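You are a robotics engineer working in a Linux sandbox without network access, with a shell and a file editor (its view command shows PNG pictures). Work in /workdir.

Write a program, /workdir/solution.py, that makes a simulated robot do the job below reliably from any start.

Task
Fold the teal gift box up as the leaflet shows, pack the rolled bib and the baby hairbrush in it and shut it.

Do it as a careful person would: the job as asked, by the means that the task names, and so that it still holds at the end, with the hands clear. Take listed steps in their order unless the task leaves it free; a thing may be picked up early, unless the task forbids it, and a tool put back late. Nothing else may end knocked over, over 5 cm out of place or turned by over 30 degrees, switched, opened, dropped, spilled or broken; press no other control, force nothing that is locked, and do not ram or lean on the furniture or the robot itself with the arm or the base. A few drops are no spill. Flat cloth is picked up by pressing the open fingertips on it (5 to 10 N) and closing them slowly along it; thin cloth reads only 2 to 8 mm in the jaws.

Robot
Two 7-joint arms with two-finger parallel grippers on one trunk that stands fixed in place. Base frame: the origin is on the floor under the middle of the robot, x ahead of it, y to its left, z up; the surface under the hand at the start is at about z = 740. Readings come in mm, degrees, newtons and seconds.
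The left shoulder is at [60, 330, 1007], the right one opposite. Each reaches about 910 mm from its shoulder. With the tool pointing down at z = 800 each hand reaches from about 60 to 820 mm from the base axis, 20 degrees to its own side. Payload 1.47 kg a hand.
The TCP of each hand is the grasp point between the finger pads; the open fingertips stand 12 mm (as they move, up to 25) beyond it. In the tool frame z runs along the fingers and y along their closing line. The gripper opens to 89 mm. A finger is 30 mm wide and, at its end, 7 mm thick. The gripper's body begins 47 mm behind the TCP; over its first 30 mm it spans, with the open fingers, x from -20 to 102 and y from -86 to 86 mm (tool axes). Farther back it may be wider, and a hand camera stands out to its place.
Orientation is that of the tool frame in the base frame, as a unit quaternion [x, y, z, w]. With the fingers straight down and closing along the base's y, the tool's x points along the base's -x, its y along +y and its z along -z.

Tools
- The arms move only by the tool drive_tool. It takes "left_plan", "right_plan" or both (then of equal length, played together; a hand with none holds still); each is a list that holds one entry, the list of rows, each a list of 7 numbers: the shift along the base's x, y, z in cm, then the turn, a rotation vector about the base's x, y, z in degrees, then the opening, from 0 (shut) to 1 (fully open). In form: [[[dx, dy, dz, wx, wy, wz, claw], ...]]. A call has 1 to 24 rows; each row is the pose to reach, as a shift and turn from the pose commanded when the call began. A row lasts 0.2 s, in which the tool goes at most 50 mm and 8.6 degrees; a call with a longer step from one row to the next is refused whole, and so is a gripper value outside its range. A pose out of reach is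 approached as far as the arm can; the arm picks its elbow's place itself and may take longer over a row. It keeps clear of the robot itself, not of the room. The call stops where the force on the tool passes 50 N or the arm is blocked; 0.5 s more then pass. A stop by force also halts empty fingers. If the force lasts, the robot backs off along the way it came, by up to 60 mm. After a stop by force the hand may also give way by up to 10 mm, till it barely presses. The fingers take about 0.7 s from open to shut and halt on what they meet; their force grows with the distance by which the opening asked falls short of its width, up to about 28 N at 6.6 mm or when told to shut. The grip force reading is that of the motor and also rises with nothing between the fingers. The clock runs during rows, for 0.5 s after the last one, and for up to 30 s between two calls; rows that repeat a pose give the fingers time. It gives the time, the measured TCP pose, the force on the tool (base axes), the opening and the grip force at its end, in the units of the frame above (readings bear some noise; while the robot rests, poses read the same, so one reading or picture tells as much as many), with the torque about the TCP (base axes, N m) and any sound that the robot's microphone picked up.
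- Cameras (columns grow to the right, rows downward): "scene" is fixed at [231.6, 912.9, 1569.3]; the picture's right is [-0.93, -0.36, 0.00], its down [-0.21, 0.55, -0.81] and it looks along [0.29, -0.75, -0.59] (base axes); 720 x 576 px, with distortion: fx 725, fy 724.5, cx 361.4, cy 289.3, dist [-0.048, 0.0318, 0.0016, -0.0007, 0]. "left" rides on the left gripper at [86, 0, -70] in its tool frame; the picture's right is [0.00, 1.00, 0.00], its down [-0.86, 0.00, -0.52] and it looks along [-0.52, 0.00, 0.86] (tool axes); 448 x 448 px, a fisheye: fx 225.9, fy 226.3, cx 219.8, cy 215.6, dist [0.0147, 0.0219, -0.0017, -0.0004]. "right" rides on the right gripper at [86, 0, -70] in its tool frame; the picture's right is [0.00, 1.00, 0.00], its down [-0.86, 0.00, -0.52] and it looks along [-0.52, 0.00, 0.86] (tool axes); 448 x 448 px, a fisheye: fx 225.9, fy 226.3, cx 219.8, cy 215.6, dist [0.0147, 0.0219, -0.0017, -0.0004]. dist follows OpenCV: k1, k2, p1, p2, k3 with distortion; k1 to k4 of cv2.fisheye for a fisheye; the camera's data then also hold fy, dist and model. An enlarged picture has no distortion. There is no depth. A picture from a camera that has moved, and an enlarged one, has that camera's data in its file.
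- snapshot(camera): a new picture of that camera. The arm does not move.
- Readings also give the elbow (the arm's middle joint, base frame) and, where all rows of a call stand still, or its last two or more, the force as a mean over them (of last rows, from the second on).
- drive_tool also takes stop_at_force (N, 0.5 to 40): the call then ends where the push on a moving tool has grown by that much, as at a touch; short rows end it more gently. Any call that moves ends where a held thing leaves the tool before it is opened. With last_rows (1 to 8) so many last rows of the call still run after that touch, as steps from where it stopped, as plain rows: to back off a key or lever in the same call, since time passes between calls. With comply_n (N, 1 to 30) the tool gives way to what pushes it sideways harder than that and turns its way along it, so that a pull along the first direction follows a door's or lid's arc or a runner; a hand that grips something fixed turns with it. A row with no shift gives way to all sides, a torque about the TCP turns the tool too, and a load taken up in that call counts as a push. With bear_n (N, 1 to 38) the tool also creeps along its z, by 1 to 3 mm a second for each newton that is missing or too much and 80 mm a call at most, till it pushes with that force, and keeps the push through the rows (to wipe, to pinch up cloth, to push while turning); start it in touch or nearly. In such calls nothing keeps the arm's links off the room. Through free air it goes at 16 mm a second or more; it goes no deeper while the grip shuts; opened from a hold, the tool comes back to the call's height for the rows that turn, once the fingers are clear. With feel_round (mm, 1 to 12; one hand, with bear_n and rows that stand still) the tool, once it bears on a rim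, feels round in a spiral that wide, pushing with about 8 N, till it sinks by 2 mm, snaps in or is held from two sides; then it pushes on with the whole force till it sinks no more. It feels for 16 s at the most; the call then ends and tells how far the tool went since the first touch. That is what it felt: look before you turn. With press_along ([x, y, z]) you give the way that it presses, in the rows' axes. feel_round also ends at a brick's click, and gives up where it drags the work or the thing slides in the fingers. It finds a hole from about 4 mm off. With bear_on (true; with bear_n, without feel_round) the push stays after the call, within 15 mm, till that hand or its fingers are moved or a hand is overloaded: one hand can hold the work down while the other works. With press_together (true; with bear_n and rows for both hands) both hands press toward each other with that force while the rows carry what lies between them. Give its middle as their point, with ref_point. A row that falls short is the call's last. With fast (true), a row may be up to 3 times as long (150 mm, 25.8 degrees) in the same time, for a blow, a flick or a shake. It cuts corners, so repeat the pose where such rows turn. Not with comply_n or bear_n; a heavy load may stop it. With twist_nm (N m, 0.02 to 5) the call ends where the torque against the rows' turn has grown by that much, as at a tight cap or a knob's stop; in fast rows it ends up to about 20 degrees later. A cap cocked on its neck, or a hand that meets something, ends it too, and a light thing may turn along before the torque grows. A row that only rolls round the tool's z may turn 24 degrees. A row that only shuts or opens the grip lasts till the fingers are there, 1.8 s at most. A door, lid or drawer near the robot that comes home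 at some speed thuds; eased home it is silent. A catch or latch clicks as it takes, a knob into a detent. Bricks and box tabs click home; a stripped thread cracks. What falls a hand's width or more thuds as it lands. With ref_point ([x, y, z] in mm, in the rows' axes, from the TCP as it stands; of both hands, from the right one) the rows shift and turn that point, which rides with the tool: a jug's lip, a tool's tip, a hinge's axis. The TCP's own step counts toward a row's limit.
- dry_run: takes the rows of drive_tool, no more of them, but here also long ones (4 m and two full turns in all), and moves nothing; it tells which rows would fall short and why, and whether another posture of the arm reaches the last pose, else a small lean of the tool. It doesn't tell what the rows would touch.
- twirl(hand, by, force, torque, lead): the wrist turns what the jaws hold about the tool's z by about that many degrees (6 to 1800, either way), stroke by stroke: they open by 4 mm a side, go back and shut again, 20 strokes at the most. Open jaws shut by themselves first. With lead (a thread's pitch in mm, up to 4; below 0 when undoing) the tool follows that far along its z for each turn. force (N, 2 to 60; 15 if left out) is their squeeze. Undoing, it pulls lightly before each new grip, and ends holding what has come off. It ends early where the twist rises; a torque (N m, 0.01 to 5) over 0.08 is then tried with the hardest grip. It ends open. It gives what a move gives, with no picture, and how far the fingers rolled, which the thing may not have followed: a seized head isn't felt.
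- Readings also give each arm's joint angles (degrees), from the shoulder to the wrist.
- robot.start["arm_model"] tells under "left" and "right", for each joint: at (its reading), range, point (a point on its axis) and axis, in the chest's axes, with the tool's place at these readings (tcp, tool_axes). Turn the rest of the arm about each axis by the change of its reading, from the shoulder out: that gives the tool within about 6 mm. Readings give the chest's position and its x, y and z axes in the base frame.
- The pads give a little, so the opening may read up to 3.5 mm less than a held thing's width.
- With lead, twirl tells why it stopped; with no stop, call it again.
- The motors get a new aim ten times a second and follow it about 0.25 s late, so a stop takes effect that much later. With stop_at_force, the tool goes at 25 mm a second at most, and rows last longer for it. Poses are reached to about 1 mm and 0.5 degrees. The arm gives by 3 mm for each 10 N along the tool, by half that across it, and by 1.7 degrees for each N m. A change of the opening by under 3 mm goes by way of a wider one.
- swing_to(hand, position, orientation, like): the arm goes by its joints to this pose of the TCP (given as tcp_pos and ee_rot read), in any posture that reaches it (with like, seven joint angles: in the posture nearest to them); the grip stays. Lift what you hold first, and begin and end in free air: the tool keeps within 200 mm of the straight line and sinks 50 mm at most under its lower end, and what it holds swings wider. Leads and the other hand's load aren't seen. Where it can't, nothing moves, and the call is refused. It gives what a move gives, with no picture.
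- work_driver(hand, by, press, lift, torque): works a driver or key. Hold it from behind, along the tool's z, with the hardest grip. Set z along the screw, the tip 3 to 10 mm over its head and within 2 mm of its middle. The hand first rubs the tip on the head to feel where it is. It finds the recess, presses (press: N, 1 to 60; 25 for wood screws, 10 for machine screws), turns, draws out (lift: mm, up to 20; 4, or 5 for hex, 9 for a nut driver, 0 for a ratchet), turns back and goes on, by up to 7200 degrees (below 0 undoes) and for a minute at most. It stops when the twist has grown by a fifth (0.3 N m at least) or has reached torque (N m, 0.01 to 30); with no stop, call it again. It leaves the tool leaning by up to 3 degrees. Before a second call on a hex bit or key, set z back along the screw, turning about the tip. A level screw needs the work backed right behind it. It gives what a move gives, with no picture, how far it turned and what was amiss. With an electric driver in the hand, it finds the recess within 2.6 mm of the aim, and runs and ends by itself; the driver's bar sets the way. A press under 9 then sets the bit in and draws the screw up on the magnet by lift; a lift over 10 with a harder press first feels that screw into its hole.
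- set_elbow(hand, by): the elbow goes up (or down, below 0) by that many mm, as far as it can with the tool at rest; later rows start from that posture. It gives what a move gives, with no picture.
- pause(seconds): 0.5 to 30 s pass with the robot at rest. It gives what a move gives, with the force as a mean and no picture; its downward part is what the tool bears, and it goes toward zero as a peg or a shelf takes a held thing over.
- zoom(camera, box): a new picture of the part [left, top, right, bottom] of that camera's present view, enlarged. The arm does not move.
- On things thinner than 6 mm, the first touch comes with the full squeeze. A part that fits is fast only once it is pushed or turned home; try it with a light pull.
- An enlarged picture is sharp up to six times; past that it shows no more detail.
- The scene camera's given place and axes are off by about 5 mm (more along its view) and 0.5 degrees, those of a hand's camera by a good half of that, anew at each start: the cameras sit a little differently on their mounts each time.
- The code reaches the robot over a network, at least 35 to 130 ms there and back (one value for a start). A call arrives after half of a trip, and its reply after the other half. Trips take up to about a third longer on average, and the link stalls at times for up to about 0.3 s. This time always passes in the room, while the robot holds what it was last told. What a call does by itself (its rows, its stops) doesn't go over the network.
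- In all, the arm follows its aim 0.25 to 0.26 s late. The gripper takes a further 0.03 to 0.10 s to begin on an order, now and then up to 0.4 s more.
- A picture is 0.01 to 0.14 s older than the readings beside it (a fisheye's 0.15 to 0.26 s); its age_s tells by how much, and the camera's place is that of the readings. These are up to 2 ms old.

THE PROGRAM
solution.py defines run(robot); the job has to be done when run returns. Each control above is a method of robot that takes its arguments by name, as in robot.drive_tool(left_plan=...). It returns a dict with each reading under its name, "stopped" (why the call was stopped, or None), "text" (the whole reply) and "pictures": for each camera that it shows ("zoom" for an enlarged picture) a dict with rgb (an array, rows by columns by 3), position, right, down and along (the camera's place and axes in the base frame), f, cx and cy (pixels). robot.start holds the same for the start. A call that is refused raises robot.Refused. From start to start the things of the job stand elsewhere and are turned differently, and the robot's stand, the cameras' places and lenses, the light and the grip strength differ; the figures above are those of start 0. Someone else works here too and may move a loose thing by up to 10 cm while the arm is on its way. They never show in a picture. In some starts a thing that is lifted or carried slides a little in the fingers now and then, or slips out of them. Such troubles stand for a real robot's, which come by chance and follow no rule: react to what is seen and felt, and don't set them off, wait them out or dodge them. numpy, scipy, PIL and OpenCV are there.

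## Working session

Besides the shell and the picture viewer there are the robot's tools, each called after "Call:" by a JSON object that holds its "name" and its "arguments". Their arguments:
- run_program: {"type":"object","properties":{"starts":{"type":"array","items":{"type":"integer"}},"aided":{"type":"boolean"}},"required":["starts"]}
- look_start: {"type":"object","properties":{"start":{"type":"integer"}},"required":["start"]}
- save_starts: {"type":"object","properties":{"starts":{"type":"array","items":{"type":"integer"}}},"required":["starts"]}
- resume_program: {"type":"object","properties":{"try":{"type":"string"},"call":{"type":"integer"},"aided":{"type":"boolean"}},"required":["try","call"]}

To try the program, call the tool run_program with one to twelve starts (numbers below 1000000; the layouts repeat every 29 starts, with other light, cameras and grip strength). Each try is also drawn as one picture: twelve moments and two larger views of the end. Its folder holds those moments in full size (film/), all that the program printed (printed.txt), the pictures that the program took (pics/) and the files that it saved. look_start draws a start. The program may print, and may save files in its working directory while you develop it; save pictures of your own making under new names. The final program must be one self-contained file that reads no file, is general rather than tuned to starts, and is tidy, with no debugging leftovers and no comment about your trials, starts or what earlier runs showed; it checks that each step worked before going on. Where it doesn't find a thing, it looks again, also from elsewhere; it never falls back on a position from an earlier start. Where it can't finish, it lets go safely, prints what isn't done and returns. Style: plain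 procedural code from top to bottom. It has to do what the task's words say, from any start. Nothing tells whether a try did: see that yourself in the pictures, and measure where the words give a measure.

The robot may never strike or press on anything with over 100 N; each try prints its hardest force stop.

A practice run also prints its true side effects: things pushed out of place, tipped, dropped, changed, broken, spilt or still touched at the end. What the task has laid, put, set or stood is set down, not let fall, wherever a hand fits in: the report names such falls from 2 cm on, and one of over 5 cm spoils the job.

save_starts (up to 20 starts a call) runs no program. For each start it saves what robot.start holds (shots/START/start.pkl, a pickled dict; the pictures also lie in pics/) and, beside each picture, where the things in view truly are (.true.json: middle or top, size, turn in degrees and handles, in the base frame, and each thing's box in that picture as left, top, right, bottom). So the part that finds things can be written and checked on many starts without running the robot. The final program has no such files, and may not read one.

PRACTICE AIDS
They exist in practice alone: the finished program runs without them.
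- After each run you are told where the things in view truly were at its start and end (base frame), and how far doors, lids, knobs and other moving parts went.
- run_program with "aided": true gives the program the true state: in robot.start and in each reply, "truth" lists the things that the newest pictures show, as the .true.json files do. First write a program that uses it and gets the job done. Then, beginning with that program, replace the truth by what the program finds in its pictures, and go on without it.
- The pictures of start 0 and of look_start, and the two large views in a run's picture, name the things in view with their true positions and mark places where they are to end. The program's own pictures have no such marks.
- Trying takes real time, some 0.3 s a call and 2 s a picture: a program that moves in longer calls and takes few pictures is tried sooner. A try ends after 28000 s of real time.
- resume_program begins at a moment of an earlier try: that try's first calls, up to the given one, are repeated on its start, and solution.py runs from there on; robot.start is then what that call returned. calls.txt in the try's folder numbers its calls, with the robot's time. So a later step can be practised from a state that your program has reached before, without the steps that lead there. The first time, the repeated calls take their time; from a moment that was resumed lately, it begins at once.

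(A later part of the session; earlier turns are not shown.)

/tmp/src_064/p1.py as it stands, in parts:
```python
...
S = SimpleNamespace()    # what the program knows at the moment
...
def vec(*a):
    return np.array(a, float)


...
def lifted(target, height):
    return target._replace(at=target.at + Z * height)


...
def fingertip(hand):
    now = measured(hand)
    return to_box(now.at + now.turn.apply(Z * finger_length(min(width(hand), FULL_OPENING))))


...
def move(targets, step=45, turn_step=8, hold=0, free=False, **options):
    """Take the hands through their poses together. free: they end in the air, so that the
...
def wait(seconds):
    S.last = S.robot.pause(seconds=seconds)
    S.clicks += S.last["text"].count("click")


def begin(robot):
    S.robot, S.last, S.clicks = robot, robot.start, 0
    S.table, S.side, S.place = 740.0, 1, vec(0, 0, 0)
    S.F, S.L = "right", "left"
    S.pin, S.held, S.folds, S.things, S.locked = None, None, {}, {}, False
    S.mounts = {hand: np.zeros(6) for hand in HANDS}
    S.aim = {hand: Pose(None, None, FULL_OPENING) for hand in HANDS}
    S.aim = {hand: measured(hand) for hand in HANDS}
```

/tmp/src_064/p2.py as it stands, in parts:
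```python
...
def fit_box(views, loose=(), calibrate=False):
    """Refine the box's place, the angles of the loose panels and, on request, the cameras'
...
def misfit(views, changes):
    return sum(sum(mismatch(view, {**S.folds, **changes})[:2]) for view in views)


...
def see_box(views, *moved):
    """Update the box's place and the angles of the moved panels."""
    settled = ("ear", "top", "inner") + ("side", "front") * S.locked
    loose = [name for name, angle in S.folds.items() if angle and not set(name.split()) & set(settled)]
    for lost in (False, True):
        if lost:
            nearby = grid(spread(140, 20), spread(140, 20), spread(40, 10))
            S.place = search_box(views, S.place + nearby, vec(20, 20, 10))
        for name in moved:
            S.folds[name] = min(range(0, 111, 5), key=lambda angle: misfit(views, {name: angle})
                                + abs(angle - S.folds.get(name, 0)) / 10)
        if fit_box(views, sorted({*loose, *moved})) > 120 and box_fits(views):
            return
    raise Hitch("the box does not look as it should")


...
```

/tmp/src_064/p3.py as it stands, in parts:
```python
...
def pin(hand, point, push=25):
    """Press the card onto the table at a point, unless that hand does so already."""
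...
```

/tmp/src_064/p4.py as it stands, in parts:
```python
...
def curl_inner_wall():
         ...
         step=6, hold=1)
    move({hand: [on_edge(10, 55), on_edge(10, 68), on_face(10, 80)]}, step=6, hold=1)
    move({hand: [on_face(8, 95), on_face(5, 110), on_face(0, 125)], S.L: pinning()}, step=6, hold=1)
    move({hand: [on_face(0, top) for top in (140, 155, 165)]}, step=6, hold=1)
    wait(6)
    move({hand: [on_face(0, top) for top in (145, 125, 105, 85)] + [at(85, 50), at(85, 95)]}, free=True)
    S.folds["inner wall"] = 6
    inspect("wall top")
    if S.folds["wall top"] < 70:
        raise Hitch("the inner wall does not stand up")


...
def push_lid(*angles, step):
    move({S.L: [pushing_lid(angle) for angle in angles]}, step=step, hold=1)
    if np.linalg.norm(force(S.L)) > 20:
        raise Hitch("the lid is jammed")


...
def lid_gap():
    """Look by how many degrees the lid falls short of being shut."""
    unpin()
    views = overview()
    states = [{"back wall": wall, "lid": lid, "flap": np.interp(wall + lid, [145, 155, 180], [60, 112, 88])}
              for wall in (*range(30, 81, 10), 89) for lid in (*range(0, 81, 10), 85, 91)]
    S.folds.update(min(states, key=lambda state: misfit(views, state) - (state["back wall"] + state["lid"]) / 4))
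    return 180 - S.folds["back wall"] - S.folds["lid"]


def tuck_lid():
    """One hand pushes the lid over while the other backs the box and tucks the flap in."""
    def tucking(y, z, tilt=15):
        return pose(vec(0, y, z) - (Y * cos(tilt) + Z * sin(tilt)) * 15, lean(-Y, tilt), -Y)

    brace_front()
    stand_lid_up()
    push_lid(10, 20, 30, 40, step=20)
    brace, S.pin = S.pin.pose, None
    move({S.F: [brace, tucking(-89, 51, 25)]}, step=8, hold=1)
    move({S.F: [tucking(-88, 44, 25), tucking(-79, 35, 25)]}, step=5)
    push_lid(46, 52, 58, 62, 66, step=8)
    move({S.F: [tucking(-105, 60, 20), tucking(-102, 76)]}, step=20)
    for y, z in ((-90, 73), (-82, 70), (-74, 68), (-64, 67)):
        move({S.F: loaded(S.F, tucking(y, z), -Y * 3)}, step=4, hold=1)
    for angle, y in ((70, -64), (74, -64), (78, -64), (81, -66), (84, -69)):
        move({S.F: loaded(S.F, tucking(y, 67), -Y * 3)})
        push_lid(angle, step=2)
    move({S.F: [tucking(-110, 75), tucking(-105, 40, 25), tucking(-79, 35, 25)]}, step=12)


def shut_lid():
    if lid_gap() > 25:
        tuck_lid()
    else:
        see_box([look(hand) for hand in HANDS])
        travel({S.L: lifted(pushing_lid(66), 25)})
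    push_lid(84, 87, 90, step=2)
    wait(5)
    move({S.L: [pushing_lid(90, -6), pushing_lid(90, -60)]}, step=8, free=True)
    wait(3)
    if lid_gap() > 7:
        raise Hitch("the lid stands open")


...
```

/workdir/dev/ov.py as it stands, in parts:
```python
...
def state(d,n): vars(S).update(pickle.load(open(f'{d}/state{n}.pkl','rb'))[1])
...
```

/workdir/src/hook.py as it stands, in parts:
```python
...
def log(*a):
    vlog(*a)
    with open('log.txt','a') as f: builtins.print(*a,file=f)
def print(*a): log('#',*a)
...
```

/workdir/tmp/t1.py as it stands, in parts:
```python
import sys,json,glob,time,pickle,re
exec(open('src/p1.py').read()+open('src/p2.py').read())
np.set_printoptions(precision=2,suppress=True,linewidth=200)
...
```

```bash
cd /workdir; for d in runs/068* runs/064* runs/061*; do echo "$(basename $d) $(grep -E '^(tuck_lid)' $d/verbose.txt | sed -n '2p' | sed -E 's/.*\|F ([^|]*)\|.*\|box ([-0-9]+ [-0-9]+) 1 (y[-0-9.]+).*/F \1 box \2 \3/') || $(grep -E '^(shut_lid)' $d/verbose.txt | tail -2 | sed -E 's/.*\|L ([^|]*)\|box ([-0-9]+ [-0-9]+).* (bw=[0-9]+ lid=[0-9]+).*/L \1 box \2 \3/' | tr '\n' '|')"; done
```

```text
068_start18 F 1.1 -101.3 43.8 F -1 0 0 box -1 -1 y-0.2 || L -3.5 42.0 55.5 F -2 1 6  box -0 -1 bw=88 lid=92|L -3.7 42.8 112.4 F -0 -1 0  box -0 0 bw=88 lid=92|
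068_start19 F 4.0 -103.0 48.3 F -0 1 7 box 1 -12 y0.3 || L -1.2 39.8 58.2 F -0 1 2  box 6 -2 bw=90 lid=87|L -1.2 39.0 116.8 F -0 -0 0  box 6 0 bw=88 lid=89|
068_start22 F 0.1 -101.5 44.0 F -0 0 0 box 1 2 y-0.6 || L 1.0 39.7 56.1 F -1 0 4  box -0 -0 bw=88 lid=91|L 0.8 40.5 113.6 F -0 -0 -0  box -0 1 bw=88 lid=92|
068_start23 F -0.5 -103.7 46.8 F 1 0 -0 box 2 -0 y-0.6 || L -1.2 38.8 55.8 F -2 1 6  box 2 -1 bw=89 lid=91|L -0.5 40.1 112.0 F -0 0 -0  box 3 -1 bw=88 lid=92|
068_start25 F -0.8 -103.0 44.1 F -0 0 -0 box -0 -3 y-0.0 || L -1.3 38.8 56.0 F -1 1 4  box -1 -1 bw=88 lid=92|L -1.5 39.0 114.6 F -0 -0 1  box -1 -1 bw=88 lid=92|
068_start26 F -2.2 -103.3 44.9 F 0 -0 -0 box -1 0 y-0.2 || L 0.1 36.8 55.8 F -0 1 5  box 1 -3 bw=88 lid=92|L 1.3 37.2 111.7 F 0 0 0  box 1 -2 bw=88 lid=92|
068_start28 F -0.5 -103.5 44.9 F 0 0 -1 box 0 -0 y-0.5 || L -1.0 38.5 55.6 F -0 -0 4  box 1 -2 bw=88 lid=92|L -1.0 39.1 111.8 F -1 -0 -0  box 1 -1 bw=88 lid=93|
068_start3 F -0.8 -101.7 46.0 F 0 -1 0 box -0 -1 y0.1 || L -0.8 38.7 55.7 F -0 -0 5  box 1 1 bw=89 lid=91|L -1.8 40.4 111.6 F 0 -0 -0  box 0 2 bw=88 lid=92|
064_start10 F 1.1 -102.6 45.2 F 0 -0 -0 box 0 2 y0.2 || L -0.4 39.7 55.8 F -0 1 4  box 1 -1 bw=90 lid=90|L -0.2 40.2 113.2 F 1 0 -1  box 1 -1 bw=88 lid=92|
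064_start13 F 0.2 -102.9 44.3 F 0 -0 0 box -0 2 y-0.4 || L 3.0 37.5 55.9 F 1 1 6  box 1 -0 bw=89 lid=91|L 2.0 38.5 113.4 F -1 0 -0  box 1 1 bw=88 lid=92|
064_start14 F 0.5 -103.0 43.2 F 0 -0 0 box -0 2 y-0.1 || L -0.8 39.2 56.2 F -0 0 4  box 1 -1 bw=88 lid=91|L -0.7 40.5 113.8 F 1 -1 -0  box 1 -0 bw=88 lid=92|
064_start17 F -1.5 -102.8 43.9 F -0 -1 -1 box 0 0 y-0.6 || L 2.7 38.7 55.9 F 0 -1 4  box 2 -1 bw=88 lid=92|L 1.1 38.7 112.5 F -0 -0 -0  box 2 -1 bw=88 lid=92|
064_start21 F -1.1 -103.5 43.9 F -0 0 0 box -1 0 y0.2 || L -0.4 37.3 56.8 F -1 0 3  box -1 -2 bw=88 lid=91|L -0.0 38.2 114.2 F 0 -0 0  box -1 -2 bw=88 lid=92|
064_start24 F -2.0 -103.2 46.2 F 0 -0 0 box 1 0 y0.4 || L 1.4 40.4 56.2 F -1 -0 4  box 2 -2 bw=88 lid=92|L 0.3 41.3 113.5 F 1 -0 0  box 2 -2 bw=88 lid=92|
064_start27 F 0.9 -102.9 43.4 F -0 -0 0 box 1 -11 y0.0 || L -1.5 36.3 56.6 F 1 -1 2  box 1 -1 bw=88 lid=92|L -0.9 36.3 116.7 F 1 0 -0  box 0 -1 bw=88 lid=92|
064_start9 F 1.2 -102.8 44.5 F -0 0 0 box -1 -3 y0.2 || L 1.9 39.7 55.8 F -1 1 4  box 0 -2 bw=89 lid=91|L 1.1 41.2 114.6 F 1 1 -1  box 0 -2 bw=88 lid=92|
061_start11 F 0.3 -91.3 29.4 F -1 0 1 box -1 1 y-0.3 || L -0.4 39.1 56.2 F 0 1 5  box 0 -1 bw=91 lid=89|L 0.1 39.5 114.9 F 1 1 2  box 0 -1 bw=88 lid=91|
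061_start12 F 4.0 -94.0 47.7 F -9 -7 36 box 1 -5 y1.4 || L -0.5 41.4 55.7 F -1 2 6  box 3 0 bw=91 lid=90|L -0.8 40.4 113.8 F -0 0 1  box 2 1 bw=88 lid=91|
061_start15 F 1.3 -94.3 28.4 F 0 -3 1 box 1 -2 y0.5 || L -1.9 39.2 55.8 F -3 1 7  box 1 -0 bw=91 lid=90|L -2.5 38.3 112.4 F 0 -0 1  box 1 1 bw=88 lid=92|
061_start16 F -0.9 -92.7 27.7 F 0 -1 -1 box -1 2 y-0.5 || L -1.0 41.4 55.4 F -2 4 10  box 1 -2 bw=91 lid=90|L -1.0 41.7 109.9 F 0 0 -0  box 1 0 bw=88 lid=92|
061_start2 F -1.3 -91.4 27.9 F -1 -1 0 box 1 0 y-0.8 || L -0.9 40.9 55.8 F -1 2 6  box 1 -1 bw=91 lid=89|L -0.8 42.2 111.9 F 1 -0 -1  box 1 1 bw=88 lid=92|
061_start20 F 0.3 -95.0 30.7 F -1 -4 2 box 0 -4 y-0.2 || L -0.4 40.8 55.9 F -1 1 6  box 0 -2 bw=91 lid=89|L -0.2 39.6 113.1 F 1 -1 -0  box 0 0 bw=88 lid=91|
061_start6  || 
061_start7 F 0.7 -91.5 28.6 F -0 -1 0 box -1 1 y0.4 || L 0.5 41.0 56.0 F -0 2 5  box -1 -0 bw=91 lid=89|L 0.5 42.0 113.6 F -1 0 0  box -1 1 bw=88 lid=92|
```

```bash
cd /workdir; for s in curl_inner_wall lock_front raise_back haul_lid fold_panel fold_ear; do echo "-- $s"; for d in runs/068* runs/064* runs/061*; do grep -h "see($s)" $d/log.txt | sed -E 's/.* n([0-9]+) mis ([0-9/ ]+) .*y[-0-9.]+ /\1 \2 /' ; done > /tmp/o_$s.txt; wc -l < /tmp/o_$s.txt; done
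python3 - <<'E'
import re,glob,numpy as np,collections
D=collections.defaultdict(list);M=collections.defaultdict(list)
for d in glob.glob('/workdir/runs/06[148]_*'):
    step=None
    for l in open(d+'/log.txt'):
        if l.startswith('== '): step=re.sub(r'^== \d+ (.*?) t[\d.]+.*',r'\1',l.strip())
        m=re.match(r'\s+see\((\w+)\).* n(\d+) mis ([\d/ ]+?)( err|  |$| \w+=)',l)
        if not m: continue
        for a in m[3].split():
            x,y=map(float,a.split('/')); M[m[1]].append((int(m[2]),x/(10+.035*y)))
        if m[1] in('curl_inner_wall','lock_front','raise_back','haul_lid','fold_panel','fold_ear'):
            want={'crease the top of the front wall':'wt','fold the front wall up and lock it':'fw','fold the back wall up':'bw','fold the far side up':'fs','fold the near side up':'ns',"fold the lid's flap":'f',"fold the lid's far wing":'fw',"fold the lid's near wing":'nw','turn the far front ear in':'ffe','turn the near front ear in':'nfe','turn the far back ear in':'fbe','turn the near back ear in':'nbe'}[step]
            v=re.findall(r' %s=(-?\d+)/(-?\d+)'%want,l)
            if v: D[step+' '+m[1]].append(tuple(map(int,v[0])))
            if 'ear' in step:
                v=re.findall(r' %s=(-?\d+)/(-?\d+)'%(want[0]+'s'),l)
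                if v: D[step+' side'].append(tuple(map(int,v[0])))
for k,v in D.items():
    v=np.array(v);print(k,len(v),'est',np.sort(v[:,0])[[0,1,len(v)//2,-1]],'true',np.sort(v[:,1])[[0,1,len(v)//2,-1]])
for k,v in M.items():
    v=np.array(v);print(k,len(v),'n min',np.sort(v[:,0])[:3],'misfit share max',np.sort(v[:,1])[-3:].round(2))
E
```

```text
-- curl_inner_wall
24
-- lock_front
24
-- raise_back
24
-- haul_lid
24
-- fold_panel
121
-- fold_ear
96
fold the far side up fold_panel 24 est [80 81 83 84] true [81 82 83 84]
fold the near side up fold_panel 25 est [20 81 84 86] true [19 82 84 85]
fold the near side up side 25 est [20 81 84 86] true [19 82 84 85]
turn the far front ear in fold_ear 24 est [77 78 80 81] true [78 78 80 82]
turn the far front ear in side 24 est [77 77 79 81] true [77 78 79 81]
turn the near front ear in fold_ear 24 est [78 79 80 81] true [79 79 81 83]
turn the near front ear in side 24 est [78 79 81 84] true [79 79 81 83]
turn the far back ear in fold_ear 24 est [80 80 80 81] true [79 80 80 83]
turn the far back ear in side 24 est [76 76 78 80] true [77 77 79 80]
turn the near back ear in fold_ear 24 est [80 80 80 81] true [79 79 81 83]
turn the near back ear in side 24 est [79 79 81 83] true [79 79 81 83]
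crease the top of the front wall curl_inner_wall 24 est [80 80 84 92] true [88 89 90 92]
fold the front wall up and lock it lock_front 24 est [87 88 91 93] true [90 90 90 90]
fold the lid's flap fold_panel 24 est [50 50 54 63] true [57 57 59 60]
fold the lid's far wing fold_panel 24 est [87 90 93 98] true [91 92 94 98]
fold the lid's near wing fold_panel 24 est [80 88 91 94] true [88 91 92 94]
fold the back wall up haul_lid 24 est [16 16 18 19] true [18 18 19 20]
fold the back wall up raise_back 24 est [35 36 37 39] true [36 37 37 39]
survey 192 n min [1776. 1776. 1776.] misfit share max [0. 0. 0.]
arrange 124 n min [152. 152. 250.] misfit share max [3.87 3.87 4.5 ]
slide_blank 66 n min [668. 668. 682.] misfit share max [0.01 0.02 0.03]
pin 290 n min [168. 180. 198.] misfit share max [0.14 0.17 0.18]
fold_panel 121 n min [152. 154. 168.] misfit share max [0.31 0.36 0.54]
fold_ear 96 n min [324. 340. 346.] misfit share max [0.08 0.1  0.1 ]
curl_inner_wall 24 n min [256. 286. 290.] misfit share max [0.05 0.05 0.08]
lock_front 24 n min [168. 176. 180.] misfit share max [0.36 0.53 0.57]
haul_lid 24 n min [252. 262. 284.] misfit share max [0.01 0.03 0.06]
raise_back 24 n min [166. 206. 210.] misfit share max [0.   0.   0.09]
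turn_box 128 n min [530. 530. 546.] misfit share max [0.   0.01 0.04]
pack 164 n min [518. 518. 520.] misfit share max [0.01 0.01 0.02]
```

```bash
cd /workdir; grep -H "see(arrange)" runs/06[148]_*/log.txt | awk '{n=$0; sub(/.* n/,"",n); if(n+0<600) print}' | cut -c1-160; grep -H -E "see\((fold_panel|pin|lock_front|raise_back)\)" runs/06[148]_*/log.txt | awk '{match($0,/ n[0-9]+ /); n=substr($0,RSTART+2,RLENGTH-3); if(n+0<190) print}' | cut -c6-190
```

```text
runs/061_start12/log.txt:  see(arrange) t40 [504.8 -19.6   0.7] n152 mis 646/3816 321/4098 err 2.8 0.4 y-19.3 
runs/061_start7/log.txt:  see(arrange) t35 [505.8 -60.5  -0.7] n250 mis 320/3777 561/3855 err 33.0 -14.1 y19.3 
runs/061_start7/log.txt:  see(arrange) t48 [505.  -60.3   0.1] n256 mis 316/3777 564/3875 err 32.0 -14.3 y18.1 
061_start11/log.txt:  see(lock_front) t348 [ 584.2 -107.6    0.7] n176 mis 30/2063 err -0.8 -0.6 y-0.3 fs=86/89 fw=89/90 ns=82/89
061_start11/log.txt:  see(fold_panel) t417 [ 586.4 -107.3    1.7] n184 mis 5/1491 err 1.4 0.6 y0.7 fw=92/93 f=54/59
061_start11/log.txt:  see(fold_panel) t445 [ 587.3 -107.     1.2] n172 mis 7/1346 err 2.4 1.0 y0.2 fw=92/93 f=53/59 nw=90/93
061_start15/log.txt:  see(fold_panel) t397 [558.7  23.2  -1.8] n152 mis 8/1314 err 1.8 2.7 y-0.8 fw=95/94 f=50/58 nw=92/92
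064_start10/log.txt:  see(fold_panel) t386 [ 587.8 -128.5    1.3] n182 mis 3/1259 err 0.8 0.5 y0.3 fw=92/93 f=53/60 nw=93/93
064_start14/log.txt:  see(lock_front) t276 [ 552.7 -181.7    0.4] n186 mis 48/2117 err -1.3 -1.6 y-0.6 fs=87/89 fw=91/90 ns=80/89
064_start17/log.txt:  see(lock_front) t305 [ 570.  -168.6    1.9] n168 mis 8/1993 err -1.0 -0.5 y-0.1 fs=89/89 fw=92/90 ns=83/89
064_start17/log.txt:  see(pin) t412 [ 570.8 -168.4    2.5] n168 mis 0/3314 err 0.7 -1.5 y0.5 fw=95/93 f=56/57 nw=90/91
064_start17/log.txt:  see(raise_back) t467 [ 571.8 -170.7    2.1] n166 mis 0/3520 err -0.3 -2.7 y0.1 bw=37/38 fw=91/93 f=55/57 lid=0/0 nw=90/91
064_start17/log.txt:  see(pin) t620 [ 578.6 -172.3    2.6] n180 mis 0/2653 err -0.4 -0.3 y-0.4 bw=34/36 fw=93/93 f=60/57 lid=1/-0 nw=89/91
064_start27/log.txt:  see(fold_panel) t458 [556.1  58.7  -9.6] n154 mis 3/1285 err -1.8 5.4 y-0.6 fw=92/96 f=54/57 nw=80/92
068_start18/log.txt:  see(lock_front) t284 [580.3 -76.7   1.2] n188 mis 14/2008 err -0.7 1.3 y0.2 fs=89/89 fw=90/90 ns=82/89
068_start18/log.txt:  see(fold_panel) t379 [581.8 -77.4   1.4] n184 mis 11/1314 err -0.2 0.6 y-0.6 fw=95/94 f=56/58 nw=91/92
068_start19/log.txt:  see(fold_panel) t380 [562.8  -2.7  -5.5] n168 mis 12/1402 err 0.7 1.3 y0.5 fw=97/97 f=54/59 nw=88/88
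068_start23/log.txt:  see(lock_front) t294 [ 509.8 -118.2    4.9] n184 mis 25/2078 err -0.3 -0.1 y-0.1 fs=88/89 fw=91/90 ns=81/89
068_start26/log.txt:  see(lock_front) t284 [ 511.9 -106.2    1.7] n180 mis 45/2135 err -0.1 -0.2 y-0.3 fs=78/89 fw=92/90 ns=90/89
068_start26/log.txt:  see(fold_panel) t378 [ 512.1 -105.     1.4] n182 mis 2/1226 err 0.1 1.0 y-0.6 fw=95/94 f=63/60 nw=92/91
```

```bash
cd /workdir; python3 - <<'E'
import re
def sub(f,a,b):
    s=open(f).read(); assert s.count(a)==1,(f,a,s.count(a)); open(f,'w').write(s.replace(a,b))
sub('src/p2.py',"sorted({*loose, *moved})) > 120","sorted({*loose, *moved})) > 80")
sub('src/p4.py','if S.folds["wall top"] < 70:','if S.folds["wall top"] < 66:')
sub('src/p4.py','''    push_lid(10, 20, 30, 40, step=20)
    brace, S.pin = S.pin.pose, None
    move({S.F: [brace, tucking(-89, 51, 25)]}, step=8, hold=1)
    move({S.F: [tucking(-88, 44, 25), tucking(-79, 35, 25)]}, step=5)
    push_lid(46, 52, 58, 62, 66, step=8)
''','''    push_lid(10, 20, 30, 40, 48, step=20)
    brace, S.pin = S.pin.pose, None
    move({S.F: [brace, lifted(brace, 3), tucking(-96, 52, 25)]}, step=8, hold=1)
    move({S.F: [tucking(-94, 42, 25), tucking(-79, 35, 25)]}, step=5)
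    push_lid(53, 58, 62, 66, step=8)
''')
sub('src/p4.py','''    push_lid(84, 87, 90, step=2)
    wait(5)
''','''    push_lid(84, 87, 90, step=2)
    move({S.L: lifted(S.aim[S.L], -np.clip(1.5 * (fingertip(S.L)[2] - 55.5), 0, 6))}, step=2)
    wait(5)
''')
sub('src/p4.py','''    S.folds.update(min(states, key=lambda state: misfit(views, state) - (state["back wall"] + state["lid"]) / 4))
    return''','''    for _ in range(2):
        S.folds.update(min(states, key=lambda state: misfit(views, state) - (state["back wall"] + state["lid"]) / 4))
        fit_box(views)
    return''')
sub('src/p1.py','''    S.table, S.side, S.place = 740.0, 1, vec(0, 0, 0)
''','''    S.table, S.side, S.place, S.bench = 740.0, 1, vec(0, 0, 0), None
''')
E
./b.sh
```

```text
03:48:24
```

Call:
{"name": "run_program", "arguments": {"starts": [19,27,12,0,1,2,4,5], "aided": true}}

```text
start 19: the program ran to its end; ended at 649 s after 353 calls; force stops 0; side effects: none; picture: runs/069_start19/film.png
truly, at the start (base frame, mm): teal gift box middle [567.0, -27.0, 741.0], turned -10.0 degrees; rolled bib middle [596.0, 435.0, 753.0], turned 48.0 degrees; teal gift box inside top [567.0, -25.0, 743.0], turned -10.0 degrees; baby hairbrush middle [515.0, -302.0, 752.0], turned -86.0 degrees; teal gift box left front ear middle [428.0, -105.0, 741.0], turned to -0.0 degrees (shut 90.0, open 0.0); teal gift box left lid wing middle [494.0, 195.0, 741.0], turned to 0.0 degrees (shut 90.0, open 0.0); teal gift box left back ear middle [465.0, 96.0, 741.0], turned to 0.0 degrees (shut 90.0, open 0.0); teal gift box inner wall middle [538.0, -187.0, 741.0], turned to -0.0 degrees (shut 90.0, open 0.0); teal gift box wall top middle [543.0, -158.0, 741.0], turned to -0.0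 degrees (shut 90.0, open 0.0); teal gift box front wall middle [548.0, -128.0, 741.0], turned to -0.0 degrees (shut 90.0, open 0.0); teal gift box left side middle [446.0, -5.0, 741.0], turned to 0.0 degrees (shut 90.0, open 0.0); teal gift box lid middle [604.0, 171.0, 741.0], turned to 0.0 degrees (shut 90.0, open 0.0); teal gift box back wall middle [586.0, 75.0, 741.0], turned to -0.0 degrees (shut 90.0, open 0.0); teal gift box lid flap middle [620.0, 263.0, 741.0], turned to 0.0 degrees (shut 90.0, open 0.0); teal gift box right front ear middle [670.0, -150.0, 741.0], turned to -0.0 degrees (shut 90.0, open 0.0); thumb nut middle [475.0, -410.0, 748.0], turned 90.0 degrees
truly, at the end (base frame, mm): teal gift box middle [564.0, -3.0, 741.0], turned -5.0 degrees; teal gift box wall top middle [558.0, -76.0, 795.0], turned to 89.8 degrees (shut 90.0, open 0.0); teal gift box lid middle [564.0, 3.0, 794.0], turned to 91.9 degrees (shut 90.0, open 0.0); teal gift box lid flap middle [558.0, -69.0, 772.0], turned to 87.0 degrees (shut 90.0, open 0.0); teal gift box inner wall middle [558.0, -73.0, 768.0], turned to 90.3 degrees (shut 90.0, open 0.0); teal gift box front wall middle [558.0, -80.0, 768.0], turned to 89.5 degrees (shut 90.0, open 0.0); teal gift box back wall middle [570.0, 74.0, 768.0], turned to 88.2 degrees (shut 90.0, open 0.0); teal gift box right side middle [660.0, -11.0, 768.0], turned to 89.3 degrees (shut 90.0, open 0.0); teal gift box left side middle [467.0, 5.0, 768.0], turned to 89.3 degrees (shut 90.0, open 0.0); leaflet middle [876.0, -17.0, 873.0], turned -81.0 degrees; plain roller middle [630.0, -418.0, 760.0], turned -90.0 degrees; thumb nut middle [475.0, -410.0, 748.0], turned 90.0 degrees
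truly, parts that move: teal gift box left front ear turns from 90 (shut) to 0 (open) degrees: -0 at the start, -19.5 to 141 on the way, 89.6 at the end; teal gift box left lid wing turns from 90 (shut) to 0 (open) degrees: 0 at the start, 0 to 162.1 on the way, 90.5 at the end; teal gift box left back ear turns from 90 (shut) to 0 (open) degrees: 0 at the start, -19.4 to 167 on the way, 94.5 at the end; teal gift box inner wall turns from 90 (shut) to 0 (open) degrees: -0 at the start, -0 to 109.1 on the way, 90.3 at the end; teal gift box wall top turns from 90 (shut) to 0 (open) degrees: -0 at the start, -0.1 to 156 on the way, 89.8 at the end; teal gift box front wall turns from 90 (shut) to 0 (open) degrees: -0 at the start, -0 to 90.5 on the way, 89.5 at the end; teal gift box left side turns from 90 (shut) to 0 (open) degrees: 0 at the start, 0 to 143.2 on the way, 89.3 at the end; teal gift box lid turns from 90 (shut) to 0 (open) degrees: 0 at the start, -5.5 to 91.9 on the way, 91.9 at the end

start 27: the program ran to its end; ended at 728 s after 391 calls; force stops 0; side effects: none; picture: runs/069_start27/film.png
truly, at the start (base frame, mm): teal gift box middle [597.0, 54.0, 741.0], turned -27.0 degrees; rolled bib middle [492.0, 385.0, 753.0], turned 168.0 degrees; teal gift box inside top [598.0, 55.0, 743.0], turned -27.0 degrees; baby hairbrush middle [696.0, -206.0, 752.0], turned 130.0 degrees; teal gift box left lid wing middle [590.0, 287.0, 741.0], turned to 0.0 degrees (shut 90.0, open 0.0); teal gift box left back ear middle [534.0, 201.0, 741.0], turned to 0.0 degrees (shut 90.0, open 0.0); teal gift box right front ear middle [660.0, -94.0, 741.0], turned to -0.0 degrees (shut 90.0, open 0.0); teal gift box lid middle [689.0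, 233.0, 741.0], turned to 0.0 degrees (shut 90.0, open 0.0); teal gift box back wall middle [644.0, 146.0, 741.0], turned to -0.0 degrees (shut 90.0, open 0.0); teal gift box inner wall middle [523.0, -91.0, 741.0], turned to -0.0 degrees (shut 90.0, open 0.0); teal gift box lid flap middle [731.0, 316.0, 741.0], turned to 0.0 degrees (shut 90.0, open 0.0); teal gift box wall top middle [536.0, -65.0, 741.0], turned to -0.0 degrees (shut 90.0, open 0.0); teal gift box front wall middle [550.0, -38.0, 741.0], turned to -0.0 degrees (shut 90.0, open 0.0); teal gift box left side middle [487.0, 110.0, 741.0], turned to 0.0 degrees (shut 90.0, open 0.0); teal gift box right side middle [706.0, -3.0, 741.0], turned to 0.0 degrees (shut 90.0, open 0.0); teal gift box right lid wing middle [790.0, 184.0, 741.0], turned to 0.0 degrees (shut 90.0, open 0.0)
truly, at the end (base frame, mm): teal gift box wall top middle [547.0, -21.0, 795.0], turned to 88.9 degrees (shut 90.0, open 0.0); teal gift box lid middle [560.0, 58.0, 794.0], turned to 92.7 degrees (shut 90.0, open 0.0); teal gift box lid flap middle [549.0, -14.0, 771.0], turned to 86.6 degrees (shut 90.0, open 0.0); teal gift box inner wall middle [548.0, -18.0, 769.0], turned to 90.9 degrees (shut 90.0, open 0.0); teal gift box front wall middle [547.0, -25.0, 768.0], turned to 89.5 degrees (shut 90.0, open 0.0); teal gift box right side middle [655.0, 35.0, 768.0], turned to 89.4 degrees (shut 90.0, open 0.0); teal gift box left lid wing middle [469.0, 70.0, 774.0], turned to 89.6 degrees (shut 90.0, open 0.0); teal gift box left side middle [464.0, 67.0, 768.0], turned to 89.4 degrees (shut 90.0, open 0.0); teal gift box back wall middle [572.0, 128.0, 768.0], turned to 87.9 degrees (shut 90.0, open 0.0); leaflet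 middle [913.0, -47.0, 873.0], turned -86.0 degrees
truly, parts that move: teal gift box left lid wing turns from 90 (shut) to 0 (open) degrees: 0 at the start, 0 to 159.7 on the way, 89.6 at the end; teal gift box left back ear turns from 90 (shut) to 0 (open) degrees: 0 at the start, -11.7 to 164.6 on the way, 91.6 at the end; teal gift box right front ear turns from 90 (shut) to 0 (open) degrees: -0 at the start, -10.5 to 140.5 on the way, 89.6 at the end; teal gift box lid turns from 90 (shut) to 0 (open) degrees: 0 at the start, -2.9 to 92.7 on the way, 92.7 at the end; teal gift box back wall turns from 90 (shut) to 0 (open) degrees: -0 at the start, -0.1 to 90.6 on the way, 87.9 at the end; teal gift box inner wall turns from 90 (shut) to 0 (open) degrees: -0 at the start, -0 to 108.1 on the way, 90.9 at the end; teal gift box lid flap turns from 90 (shut) to 0 (open) degrees: 0 at the start, -0.1 to 109.2 on the way, 86.6 at the end; teal gift box wall top turns from 90 (shut) to 0 (open) degrees: -0 at the start, -0.1 to 153.8 on the way, 88.9 at the end

start 12: the program ran to its end; ended at 688 s after 365 calls; force stops 1, the hardest at 50 N; side effects: none; picture: runs/069_start12/film.png
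truly, at the start (base frame, mm): teal gift box middle [503.0, -10.0, 741.0], turned 37.0 degrees; rolled bib middle [467.0, 364.0, 753.0], turned 4.0 degrees; teal gift box inside top [502.0, -9.0, 743.0], turned 37.0 degrees; baby hairbrush middle [622.0, -309.0, 752.0], turned -151.0 degrees; teal gift box left front ear middle [467.0, -166.0, 741.0], turned to -0.0 degrees (shut 90.0, open 0.0); teal gift box left side middle [405.0, -85.0, 741.0], turned to 0.0 degrees (shut 90.0, open 0.0); teal gift box right lid wing middle [469.0, 221.0, 741.0], turned to 0.0 degrees (shut 90.0, open 0.0); teal gift box lid middle [381.0, 150.0, 741.0], turned to -0.0 degrees (shut 90.0, open 0.0); teal gift box lid flap middle [325.0, 225.0, 741.0], turned to 0.0 degrees (shut 90.0, open 0.0); thumb nut middle [425.0, -410.0, 748.0], turned 90.0 degrees; teal gift box back wall middle [440.0, 72.0, 741.0], turned to -0.0 degrees (shut 90.0, open 0.0); teal gift box right back ear middle [539.0, 146.0, 741.0], turned to 0.0 degrees (shut 90.0, open 0.0); teal gift box front wall middle [565.0, -93.0, 741.0], turned to -0.0 degrees (shut 90.0, open 0.0); teal gift box wall top middle [583.0, -116.0, 741.0], turned to -0.0 degrees (shut 90.0, open 0.0); teal gift box inner wall middle [601.0, -140.0, 741.0], turned to -0.0 degrees (shut 90.0, open 0.0); teal gift box left lid wing middle [290.0, 85.0, 741.0], turned to 0.0 degrees (shut 90.0, open 0.0)
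truly, at the end (base frame, mm): teal gift box wall top middle [523.0, -93.0, 795.0], turned to 89.9 degrees (shut 90.0, open 0.0); teal gift box lid middle [516.0, -13.0, 794.0], turned to 91.8 degrees (shut 90.0, open 0.0); teal gift box lid flap middle [522.0, -85.0, 772.0], turned to 87.8 degrees (shut 90.0, open 0.0); teal gift box inner wall middle [522.0, -89.0, 768.0], turned to 89.5 degrees (shut 90.0, open 0.0); teal gift box front wall middle [523.0, -96.0, 768.0], turned to 89.5 degrees (shut 90.0, open 0.0); teal gift box left lid wing middle [425.0, -24.0, 774.0], turned to 90.3 degrees (shut 90.0, open 0.0); teal gift box left side middle [420.0, -28.0, 768.0], turned to 89.3 degrees (shut 90.0, open 0.0); teal gift box back wall middle [510.0, 58.0, 768.0], turned to 88.2 degrees (shut 90.0, open 0.0); teal gift box right side middle [613.0, -11.0, 768.0], turned to 89.3 degrees (shut 90.0, open 0.0); leaflet middle [808.0, 99.0, 873.0], turned -84.0 degrees; plain roller middle [580.0, -418.0, 760.0], turned -90.0 degrees; thumb nut middle [425.0, -410.0, 748.0], turned 90.0 degrees
truly, parts that move: teal gift box left front ear turns from 90 (shut) to 0 (open) degrees: -0 at the start, -18.2 to 143.4 on the way, 89.6 at the end; teal gift box left side turns from 90 (shut) to 0 (open) degrees: 0 at the start, 0 to 142.8 on the way, 89.3 at the end; teal gift box right lid wing turns from 90 (shut) to 0 (open) degrees: 0 at the start, 0 to 164.9 on the way, 94 at the end; teal gift box lid turns from 90 (shut) to 0 (open) degrees: -0 at the start, -5 to 91.8 on the way, 91.8 at the end; teal gift box lid flap turns from 90 (shut) to 0 (open) degrees: 0 at the start, -0.1 to 111.2 on the way, 87.8 at the end; teal gift box back wall turns from 90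 (shut) to 0 (open) degrees: -0 at the start, -0.1 to 90.6 on the way, 88.2 at the end; teal gift box right back ear turns from 90 (shut) to 0 (open) degrees: 0 at the start, -13.6 to 164.9 on the way, 94.5 at the end; teal gift box front wall turns from 90 (shut) to 0 (open) degrees: -0 at the start, -0 to 90.5 on the way, 89.5 at the end

start 0: the program ran to its end; ended at 648 s after 357 calls; force stops 0; side effects: none; picture: runs/069_start0/film.png
truly, at the start (base frame, mm): teal gift box middle [609.0, -131.0, 741.0], turned -7.0 degrees; rolled bib middle [717.0, 280.0, 753.0], turned 29.0 degrees; teal gift box inside top [609.0, -130.0, 743.0], turned -7.0 degrees; baby hairbrush middle [629.0, -412.0, 752.0], turned 24.0 degrees; teal gift box left front ear middle [475.0, -218.0, 741.0], turned to -0.0 degrees (shut 90.0, open 0.0); teal gift box inner wall middle [590.0, -293.0, 741.0], turned to -0.0 degrees (shut 90.0, open 0.0); teal gift box wall top middle [593.0, -264.0, 741.0], turned to -0.0 degrees (shut 90.0, open 0.0); teal gift box front wall middle [597.0, -234.0, 741.0], turned to -0.0 degrees (shut 90.0, open 0.0); teal gift box left lid wing middle [522.0, 85.0, 741.0], turned to 0.0 degrees (shut 90.0, open 0.0); teal gift box left back ear middle [499.0, -15.0, 741.0], turned to 0.0 degrees (shut 90.0, open 0.0); teal gift box left side middle [487.0, -117.0, 741.0], turned to 0.0 degrees (shut 90.0, open 0.0); teal gift box lid middle [633.0, 68.0, 741.0], turned to 0.0 degrees (shut 90.0, open 0.0); thumb nut middle [525.0, -560.0, 748.0], turned 90.0 degrees; teal gift box back wall middle [622.0, -29.0, 741.0], turned to -0.0 degrees (shut 90.0, open 0.0); teal gift box right front ear middle [719.0, -248.0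, 741.0], turned to -0.0 degrees (shut 90.0, open 0.0); teal gift box lid flap middle [644.0, 161.0, 741.0], turned to 0.0 degrees (shut 90.0, open 0.0)
truly, at the end (base frame, mm): teal gift box wall top middle [553.0, -203.0, 795.0], turned to 90.1 degrees (shut 90.0, open 0.0); teal gift box lid middle [554.0, -122.0, 794.0], turned to 92.3 degrees (shut 90.0, open 0.0); teal gift box lid flap middle [553.0, -195.0, 772.0], turned to 86.5 degrees (shut 90.0, open 0.0); teal gift box inner wall middle [553.0, -200.0, 768.0], turned to 90.0 degrees (shut 90.0, open 0.0); teal gift box front wall middle [553.0, -206.0, 768.0], turned to 89.5 degrees (shut 90.0, open 0.0); teal gift box left lid wing middle [462.0, -125.0, 774.0], turned to 90.5 degrees (shut 90.0, open 0.0); teal gift box right side middle [651.0, -130.0, 768.0], turned to 89.3 degrees (shut 90.0, open 0.0); teal gift box back wall middle [554.0, -52.0, 768.0], turned to 87.7 degrees (shut 90.0, open 0.0); teal gift box left side middle [457.0, -129.0, 768.0], turned to 89.3 degrees (shut 90.0, open 0.0); leaflet middle [915.0, -131.0, 873.0], turned -100.0 degrees; thumb nut middle [525.0, -560.0, 748.0], turned 90.0 degrees
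truly, parts that move: teal gift box left front ear turns from 90 (shut) to 0 (open) degrees: -0 at the start, -16.6 to 143.3 on the way, 89.6 at the end; teal gift box inner wall turns from 90 (shut) to 0 (open) degrees: -0 at the start, -0 to 108.5 on the way, 90 at the end; teal gift box wall top turns from 90 (shut) to 0 (open) degrees: -0 at the start, -0.1 to 154.6 on the way, 90.1 at the end; teal gift box front wall turns from 90 (shut) to 0 (open) degrees: -0 at the start, -0 to 90.5 on the way, 89.5 at the end; teal gift box left lid wing turns from 90 (shut) to 0 (open) degrees: 0 at the start, 0 to 161.1 on the way, 90.5 at the end; teal gift box left back ear turns from 90 (shut) to 0 (open) degrees: 0 at the start, -16.6 to 162.7 on the way, 90.6 at the end; teal gift box left side turns from 90 (shut) to 0 (open) degrees: 0 at the start, 0 to 142.2 on the way, 89.3 at the end; teal gift box lid turns from 90 (shut) to 0 (open) degrees: 0 at the start, -8.4 to 92.3 on the way, 92.3 at the end

start 1: the program ran to its end; ended at 706 s after 367 calls; force stops 0; side effects: none; picture: runs/069_start1/film.png
truly, at the start (base frame, mm): teal gift box middle [597.0, -26.0, 741.0], turned 25.0 degrees; rolled bib middle [760.0, 328.0, 753.0], turned -4.0 degrees; teal gift box inside top [597.0, -24.0, 743.0], turned 25.0 degrees; baby hairbrush middle [623.0, -350.0, 752.0], turned -131.0 degrees; teal gift box left side middle [485.0, -78.0, 741.0], turned to 0.0 degrees (shut 90.0, open 0.0); teal gift box left front ear middle [529.0, -171.0, 741.0], turned to -0.0 degrees (shut 90.0, open 0.0); teal gift box left back ear middle [443.0, 15.0, 741.0], turned to 0.0 degrees (shut 90.0, open 0.0); teal gift box front wall middle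 [641.0, -120.0, 741.0], turned to -0.0 degrees (shut 90.0, open 0.0); teal gift box wall top middle [653.0, -147.0, 741.0], turned to -0.0 degrees (shut 90.0, open 0.0); teal gift box inner wall middle [666.0, -174.0, 741.0], turned to -0.0 degrees (shut 90.0, open 0.0); teal gift box back wall middle [554.0, 68.0, 741.0], turned to -0.0 degrees (shut 90.0, open 0.0); teal gift box left lid wing middle [410.0, 113.0, 741.0], turned to 0.0 degrees (shut 90.0, open 0.0); thumb nut middle [475.0, -460.0, 748.0], turned 90.0 degrees; teal gift box lid middle [513.0, 157.0, 741.0], turned to 0.0 degrees (shut 90.0, open 0.0)
truly, at the end (base frame, mm): teal gift box wall top middle [570.0, -111.0, 795.0], turned to 89.8 degrees (shut 90.0, open 0.0); teal gift box lid middle [567.0, -31.0, 795.0], turned to 92.0 degrees (shut 90.0, open 0.0); teal gift box lid flap middle [570.0, -103.0, 773.0], turned to 87.2 degrees (shut 90.0, open 0.0); teal gift box inner wall middle [570.0, -108.0, 768.0], turned to 90.1 degrees (shut 90.0, open 0.0); teal gift box front wall middle [570.0, -115.0, 768.0], turned to 89.5 degrees (shut 90.0, open 0.0); teal gift box left lid wing middle [476.0, -38.0, 774.0], turned to 90.1 degrees (shut 90.0, open 0.0); teal gift box left side middle [471.0, -41.0, 768.0], turned to 89.3 degrees (shut 90.0, open 0.0); teal gift box back wall middle [565.0, 40.0, 768.0], turned to 87.9 degrees (shut 90.0, open 0.0); teal gift box right side middle [664.0, -34.0, 768.0], turned to 89.3 degrees (shut 90.0, open 0.0); leaflet middle [926.0, 32.0, 873.0], turned -79.0 degrees; plain roller middle [630.0, -468.0, 760.0], turned -90.0 degrees; thumb nut middle [475.0, -460.0, 748.0], turned 90.0 degrees
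truly, parts that move: teal gift box left side turns from 90 (shut) to 0 (open) degrees: 0 at the start, 0 to 142.7 on the way, 89.3 at the end; teal gift box left front ear turns from 90 (shut) to 0 (open) degrees: -0 at the start, -18 to 141.8 on the way, 89.6 at the end; teal gift box left back ear turns from 90 (shut) to 0 (open) degrees: 0 at the start, -18 to 163.1 on the way, 92.6 at the end; teal gift box front wall turns from 90 (shut) to 0 (open) degrees: -0 at the start, -0.1 to 90.5 on the way, 89.5 at the end; teal gift box wall top turns from 90 (shut) to 0 (open) degrees: -0 at the start, -0.1 to 153.3 on the way, 89.8 at the end; teal gift box inner wall turns from 90 (shut) to 0 (open) degrees: -0 at the start, -0 to 107.7 on the way, 90.1 at the end; teal gift box back wall turns from 90 (shut) to 0 (open) degrees: -0 at the start, -0.1 to 90.6 on the way, 87.9 at the end; teal gift box left lid wing turns from 90 (shut) to 0 (open) degrees: 0 at the start, 0 to 158.9 on the way, 90.1 at the end

start 2: the program ran to its end; ended at 647 s after 346 calls; force stops 0; side effects: none; picture: runs/069_start2/film.png
truly, at the start (base frame, mm): teal gift box middle [585.0, -206.0, 741.0], turned 8.0 degrees; rolled bib middle [553.0, 214.0, 753.0], turned -14.0 degrees; teal gift box inside top [585.0, -205.0, 743.0], turned 8.0 degrees; baby hairbrush middle [472.0, -466.0, 752.0], turned 35.0 degrees; teal gift box left front ear middle [478.0, -326.0, 741.0], turned to -0.0 degrees (shut 90.0, open 0.0); thumb nut middle [475.0, -610.0, 748.0], turned 90.0 degrees; teal gift box left lid wing middle [444.0, -20.0, 741.0], turned to 0.0 degrees (shut 90.0, open 0.0); teal gift box inner wall middle [609.0, -367.0, 741.0], turned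 to -0.0 degrees (shut 90.0, open 0.0); teal gift box wall top middle [604.0, -338.0, 741.0], turned to -0.0 degrees (shut 90.0, open 0.0); teal gift box lid middle [555.0, -7.0, 741.0], turned to 0.0 degrees (shut 90.0, open 0.0); teal gift box lid flap middle [541.0, 85.0, 741.0], turned to 0.0 degrees (shut 90.0, open 0.0); teal gift box front wall middle [600.0, -308.0, 741.0], turned to -0.0 degrees (shut 90.0, open 0.0); teal gift box left back ear middle [448.0, -123.0, 741.0], turned to 0.0 degrees (shut 90.0, open 0.0); thumb nut middle [475.0, -672.0, 748.0], turned 90.0 degrees; teal gift box back wall middle [570.0, -104.0, 741.0], turned to -0.0 degrees (shut 90.0, open 0.0); teal gift box left side middle [463.0, -224.0, 741.0], turned to 0.0 degrees (shut 90.0, open 0.0)
truly, at the end (base frame, mm): teal gift box wall top middle [573.0, -257.0, 795.0], turned to 89.7 degrees (shut 90.0, open 0.0); teal gift box lid middle [569.0, -177.0, 794.0], turned to 92.5 degrees (shut 90.0, open 0.0); teal gift box lid flap middle [572.0, -249.0, 772.0], turned to 86.8 degrees (shut 90.0, open 0.0); teal gift box inner wall middle [573.0, -254.0, 768.0], turned to 90.0 degrees (shut 90.0, open 0.0); teal gift box front wall middle [573.0, -260.0, 768.0], turned to 89.5 degrees (shut 90.0, open 0.0); teal gift box left lid wing middle [478.0, -184.0, 774.0], turned to 91.2 degrees (shut 90.0, open 0.0); teal gift box left side middle [473.0, -188.0, 768.0], turned to 89.3 degrees (shut 90.0, open 0.0); teal gift box back wall middle [566.0, -106.0, 768.0], turned to 87.8 degrees (shut 90.0, open 0.0); teal gift box right side middle [666.0, -180.0, 768.0], turned to 89.3 degrees (shut 90.0, open 0.0); leaflet middle [895.0, -204.0, 873.0], turned -105.0 degrees
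truly, parts that move: teal gift box left front ear turns from 90 (shut) to 0 (open) degrees: -0 at the start, -17.4 to 141.4 on the way, 89.6 at the end; teal gift box left lid wing turns from 90 (shut) to 0 (open) degrees: 0 at the start, 0 to 159.8 on the way, 91.2 at the end; teal gift box inner wall turns from 90 (shut) to 0 (open) degrees: -0 at the start, -0 to 108.4 on the way, 90 at the end; teal gift box wall top turns from 90 (shut) to 0 (open) degrees: -0 at the start, -0.1 to 152.3 on the way, 89.7 at the end; teal gift box lid turns from 90 (shut) to 0 (open) degrees: 0 at the start, -2.2 to 92.5 on the way, 92.5 at the end; teal gift box lid flap turns from 90 (shut) to 0 (open) degrees: 0 at the start, -0.1 to 111.9 on the way, 86.8 at the end; teal gift box front wall turns from 90 (shut) to 0 (open) degrees: -0 at the start, -0 to 90.5 on the way, 89.5 at the end; teal gift box left back ear turns from 90 (shut) to 0 (open) degrees: 0 at the start, -17.4 to 164.8 on the way, 91.1 at the end

start 4: the program ran to its end; ended at 699 s after 365 calls; force stops 0; side effects: none; picture: runs/069_start4/film.png
truly, at the start (base frame, mm): teal gift box middle [600.0, -15.0, 741.0], turned -15.0 degrees; rolled bib middle [565.0, 309.0, 753.0], turned -150.0 degrees; teal gift box inside top [600.0, -14.0, 743.0], turned -15.0 degrees; baby hairbrush middle [537.0, -326.0, 752.0], turned 98.0 degrees; teal gift box inner wall middle [557.0, -172.0, 741.0], turned to -0.0 degrees (shut 90.0, open 0.0); teal gift box wall top middle [564.0, -144.0, 741.0], turned to -0.0 degrees (shut 90.0, open 0.0); teal gift box left front ear middle [454.0, -81.0, 741.0], turned to -0.0 degrees (shut 90.0, open 0.0); teal gift box front wall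 middle [572.0, -115.0, 741.0], turned to -0.0 degrees (shut 90.0, open 0.0); teal gift box left back ear middle [509.0, 116.0, 741.0], turned to 0.0 degrees (shut 90.0, open 0.0); thumb nut middle [525.0, -460.0, 748.0], turned 90.0 degrees; teal gift box left side middle [481.0, 18.0, 741.0], turned to 0.0 degrees (shut 90.0, open 0.0); teal gift box left lid wing middle [546.0, 212.0, 741.0], turned to 0.0 degrees (shut 90.0, open 0.0); thumb nut middle [525.0, -522.0, 748.0], turned 90.0 degrees; teal gift box right front ear middle [691.0, -147.0, 741.0], turned to -0.0 degrees (shut 90.0, open 0.0); teal gift box back wall middle [627.0, 84.0, 741.0], turned to -0.0 degrees (shut 90.0, open 0.0); teal gift box lid middle [654.0, 179.0, 741.0], turned to 0.0 degrees (shut 90.0, open 0.0)
truly, at the end (base frame, mm): teal gift box middle [566.0, -11.0, 741.0], turned -6.0 degrees; teal gift box wall top middle [558.0, -84.0, 794.0], turned to 90.7 degrees (shut 90.0, open 0.0); teal gift box lid middle [566.0, -4.0, 794.0], turned to 92.6 degrees (shut 90.0, open 0.0); teal gift box lid flap middle [559.0, -76.0, 771.0], turned to 87.0 degrees (shut 90.0, open 0.0); teal gift box inner wall middle [558.0, -80.0, 768.0], turned to 88.7 degrees (shut 90.0, open 0.0); teal gift box front wall middle [557.0, -87.0, 768.0], turned to 89.5 degrees (shut 90.0, open 0.0); teal gift box left lid wing middle [475.0, 3.0, 774.0], turned to 90.6 degrees (shut 90.0, open 0.0); teal gift box right side middle [662.0, -21.0, 768.0], turned to 89.4 degrees (shut 90.0, open 0.0); teal gift box left side middle [469.0, 0.0, 768.0], turned to 89.4 degrees (shut 90.0, open 0.0); teal gift box back wall middle [574.0, 66.0, 768.0], turned to 87.9 degrees (shut 90.0, open 0.0); teal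 gift box left back ear middle [506.0, 68.0, 768.0], turned to 91.9 degrees (shut 90.0, open 0.0)
truly, parts that move: teal gift box inner wall turns from 90 (shut) to 0 (open) degrees: -0 at the start, -0 to 107.1 on the way, 88.7 at the end; teal gift box wall top turns from 90 (shut) to 0 (open) degrees: -0 at the start, -0.1 to 154.3 on the way, 90.7 at the end; teal gift box left front ear turns from 90 (shut) to 0 (open) degrees: -0 at the start, -18.4 to 142.9 on the way, 89.6 at the end; teal gift box front wall turns from 90 (shut) to 0 (open) degrees: -0 at the start, -0.1 to 90.5 on the way, 89.5 at the end; teal gift box left back ear turns from 90 (shut) to 0 (open) degrees: 0 at the start, -18.4 to 165.4 on the way, 91.9 at the end; teal gift box left side turns from 90 (shut) to 0 (open) degrees: 0 at the start, 0 to 142.9 on the way, 89.4 at the end; teal gift box left lid wing turns from 90 (shut) to 0 (open) degrees: 0 at the start, 0 to 159.7 on the way, 90.6 at the end; teal gift box right front ear turns from 90 (shut) to 0 (open) degrees: -0 at the start, -11.3 to 141.7 on the way, 89.6 at the end

start 5: the program ran to its end; ended at 750 s after 423 calls; force stops 0; side effects: none; picture: runs/069_start5/film.png
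truly, at the start (base frame, mm): teal gift box middle [625.0, -52.0, 741.0], turned 22.0 degrees; rolled bib middle [850.0, 233.0, 753.0], turned 38.0 degrees; teal gift box inside top [624.0, -51.0, 743.0], turned 22.0 degrees; baby hairbrush middle [832.0, -454.0, 752.0], turned -1.0 degrees; thumb nut middle [575.0, -634.0, 748.0], turned 90.0 degrees; thumb nut middle [575.0, -572.0, 748.0], turned 90.0 degrees; thumb nut middle [575.0, -696.0, 748.0], turned 90.0 degrees; thumb nut middle [575.0, -510.0, 748.0], turned 90.0 degrees; guide rail middle [538.0, -930.0, 748.0], turned -90.0 degrees
truly, at the end (base frame, mm): teal gift box wall top middle [575.0, -131.0, 795.0], turned to 88.7 degrees (shut 90.0, open 0.0); teal gift box lid middle [574.0, -51.0, 794.0], turned to 92.1 degrees (shut 90.0, open 0.0); teal gift box lid flap middle [575.0, -123.0, 772.0], turned to 87.1 degrees (shut 90.0, open 0.0); teal gift box inner wall middle [575.0, -128.0, 769.0], turned to 91.2 degrees (shut 90.0, open 0.0); teal gift box front wall middle [575.0, -135.0, 768.0], turned to 89.5 degrees (shut 90.0, open 0.0); teal gift box left side middle [478.0, -59.0, 768.0], turned to 89.3 degrees (shut 90.0, open 0.0); teal gift box back wall middle [573.0, 20.0, 768.0], turned to 88.0 degrees (shut 90.0, open 0.0); teal gift box right side middle [671.0, -57.0, 768.0], turned to 89.3 degrees (shut 90.0, open 0.0)
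truly, parts that move: teal gift box lid flap turns from 90 (shut) to 0 (open) degrees: 0 at the start, -0.1 to 109.2 on the way, 87.1 at the end; teal gift box left front ear turns from 90 (shut) to 0 (open) degrees: -0 at the start, -14.4 to 143.1 on the way, 89.6 at the end; teal gift box lid turns from 90 (shut) to 0 (open) degrees: -0 at the start, -5.4 to 92.1 on the way, 92.1 at the end; teal gift box left lid wing turns from 90 (shut) to 0 (open) degrees: 0 at the start, -0.1 to 160.1 on the way, 90.4 at the end; teal gift box left side turns from 90 (shut) to 0 (open) degrees: 0 at the start, -0.5 to 141.6 on the way, 89.3 at the end; teal gift box right lid wing turns from 90 (shut) to 0 (open) degrees: 0 at the start, 0 to 167.4 on the way, 95.3 at the end; teal gift box wall top turns from 90 (shut) to 0 (open) degrees: -0 at the start, -0.1 to 153.9 on the way, 88.7 at the end; teal gift box front wall turns from 90 (shut) to 0 (open) degrees: -0 at the start, -0.1 to 90.5 on the way, 89.5 at the end
```

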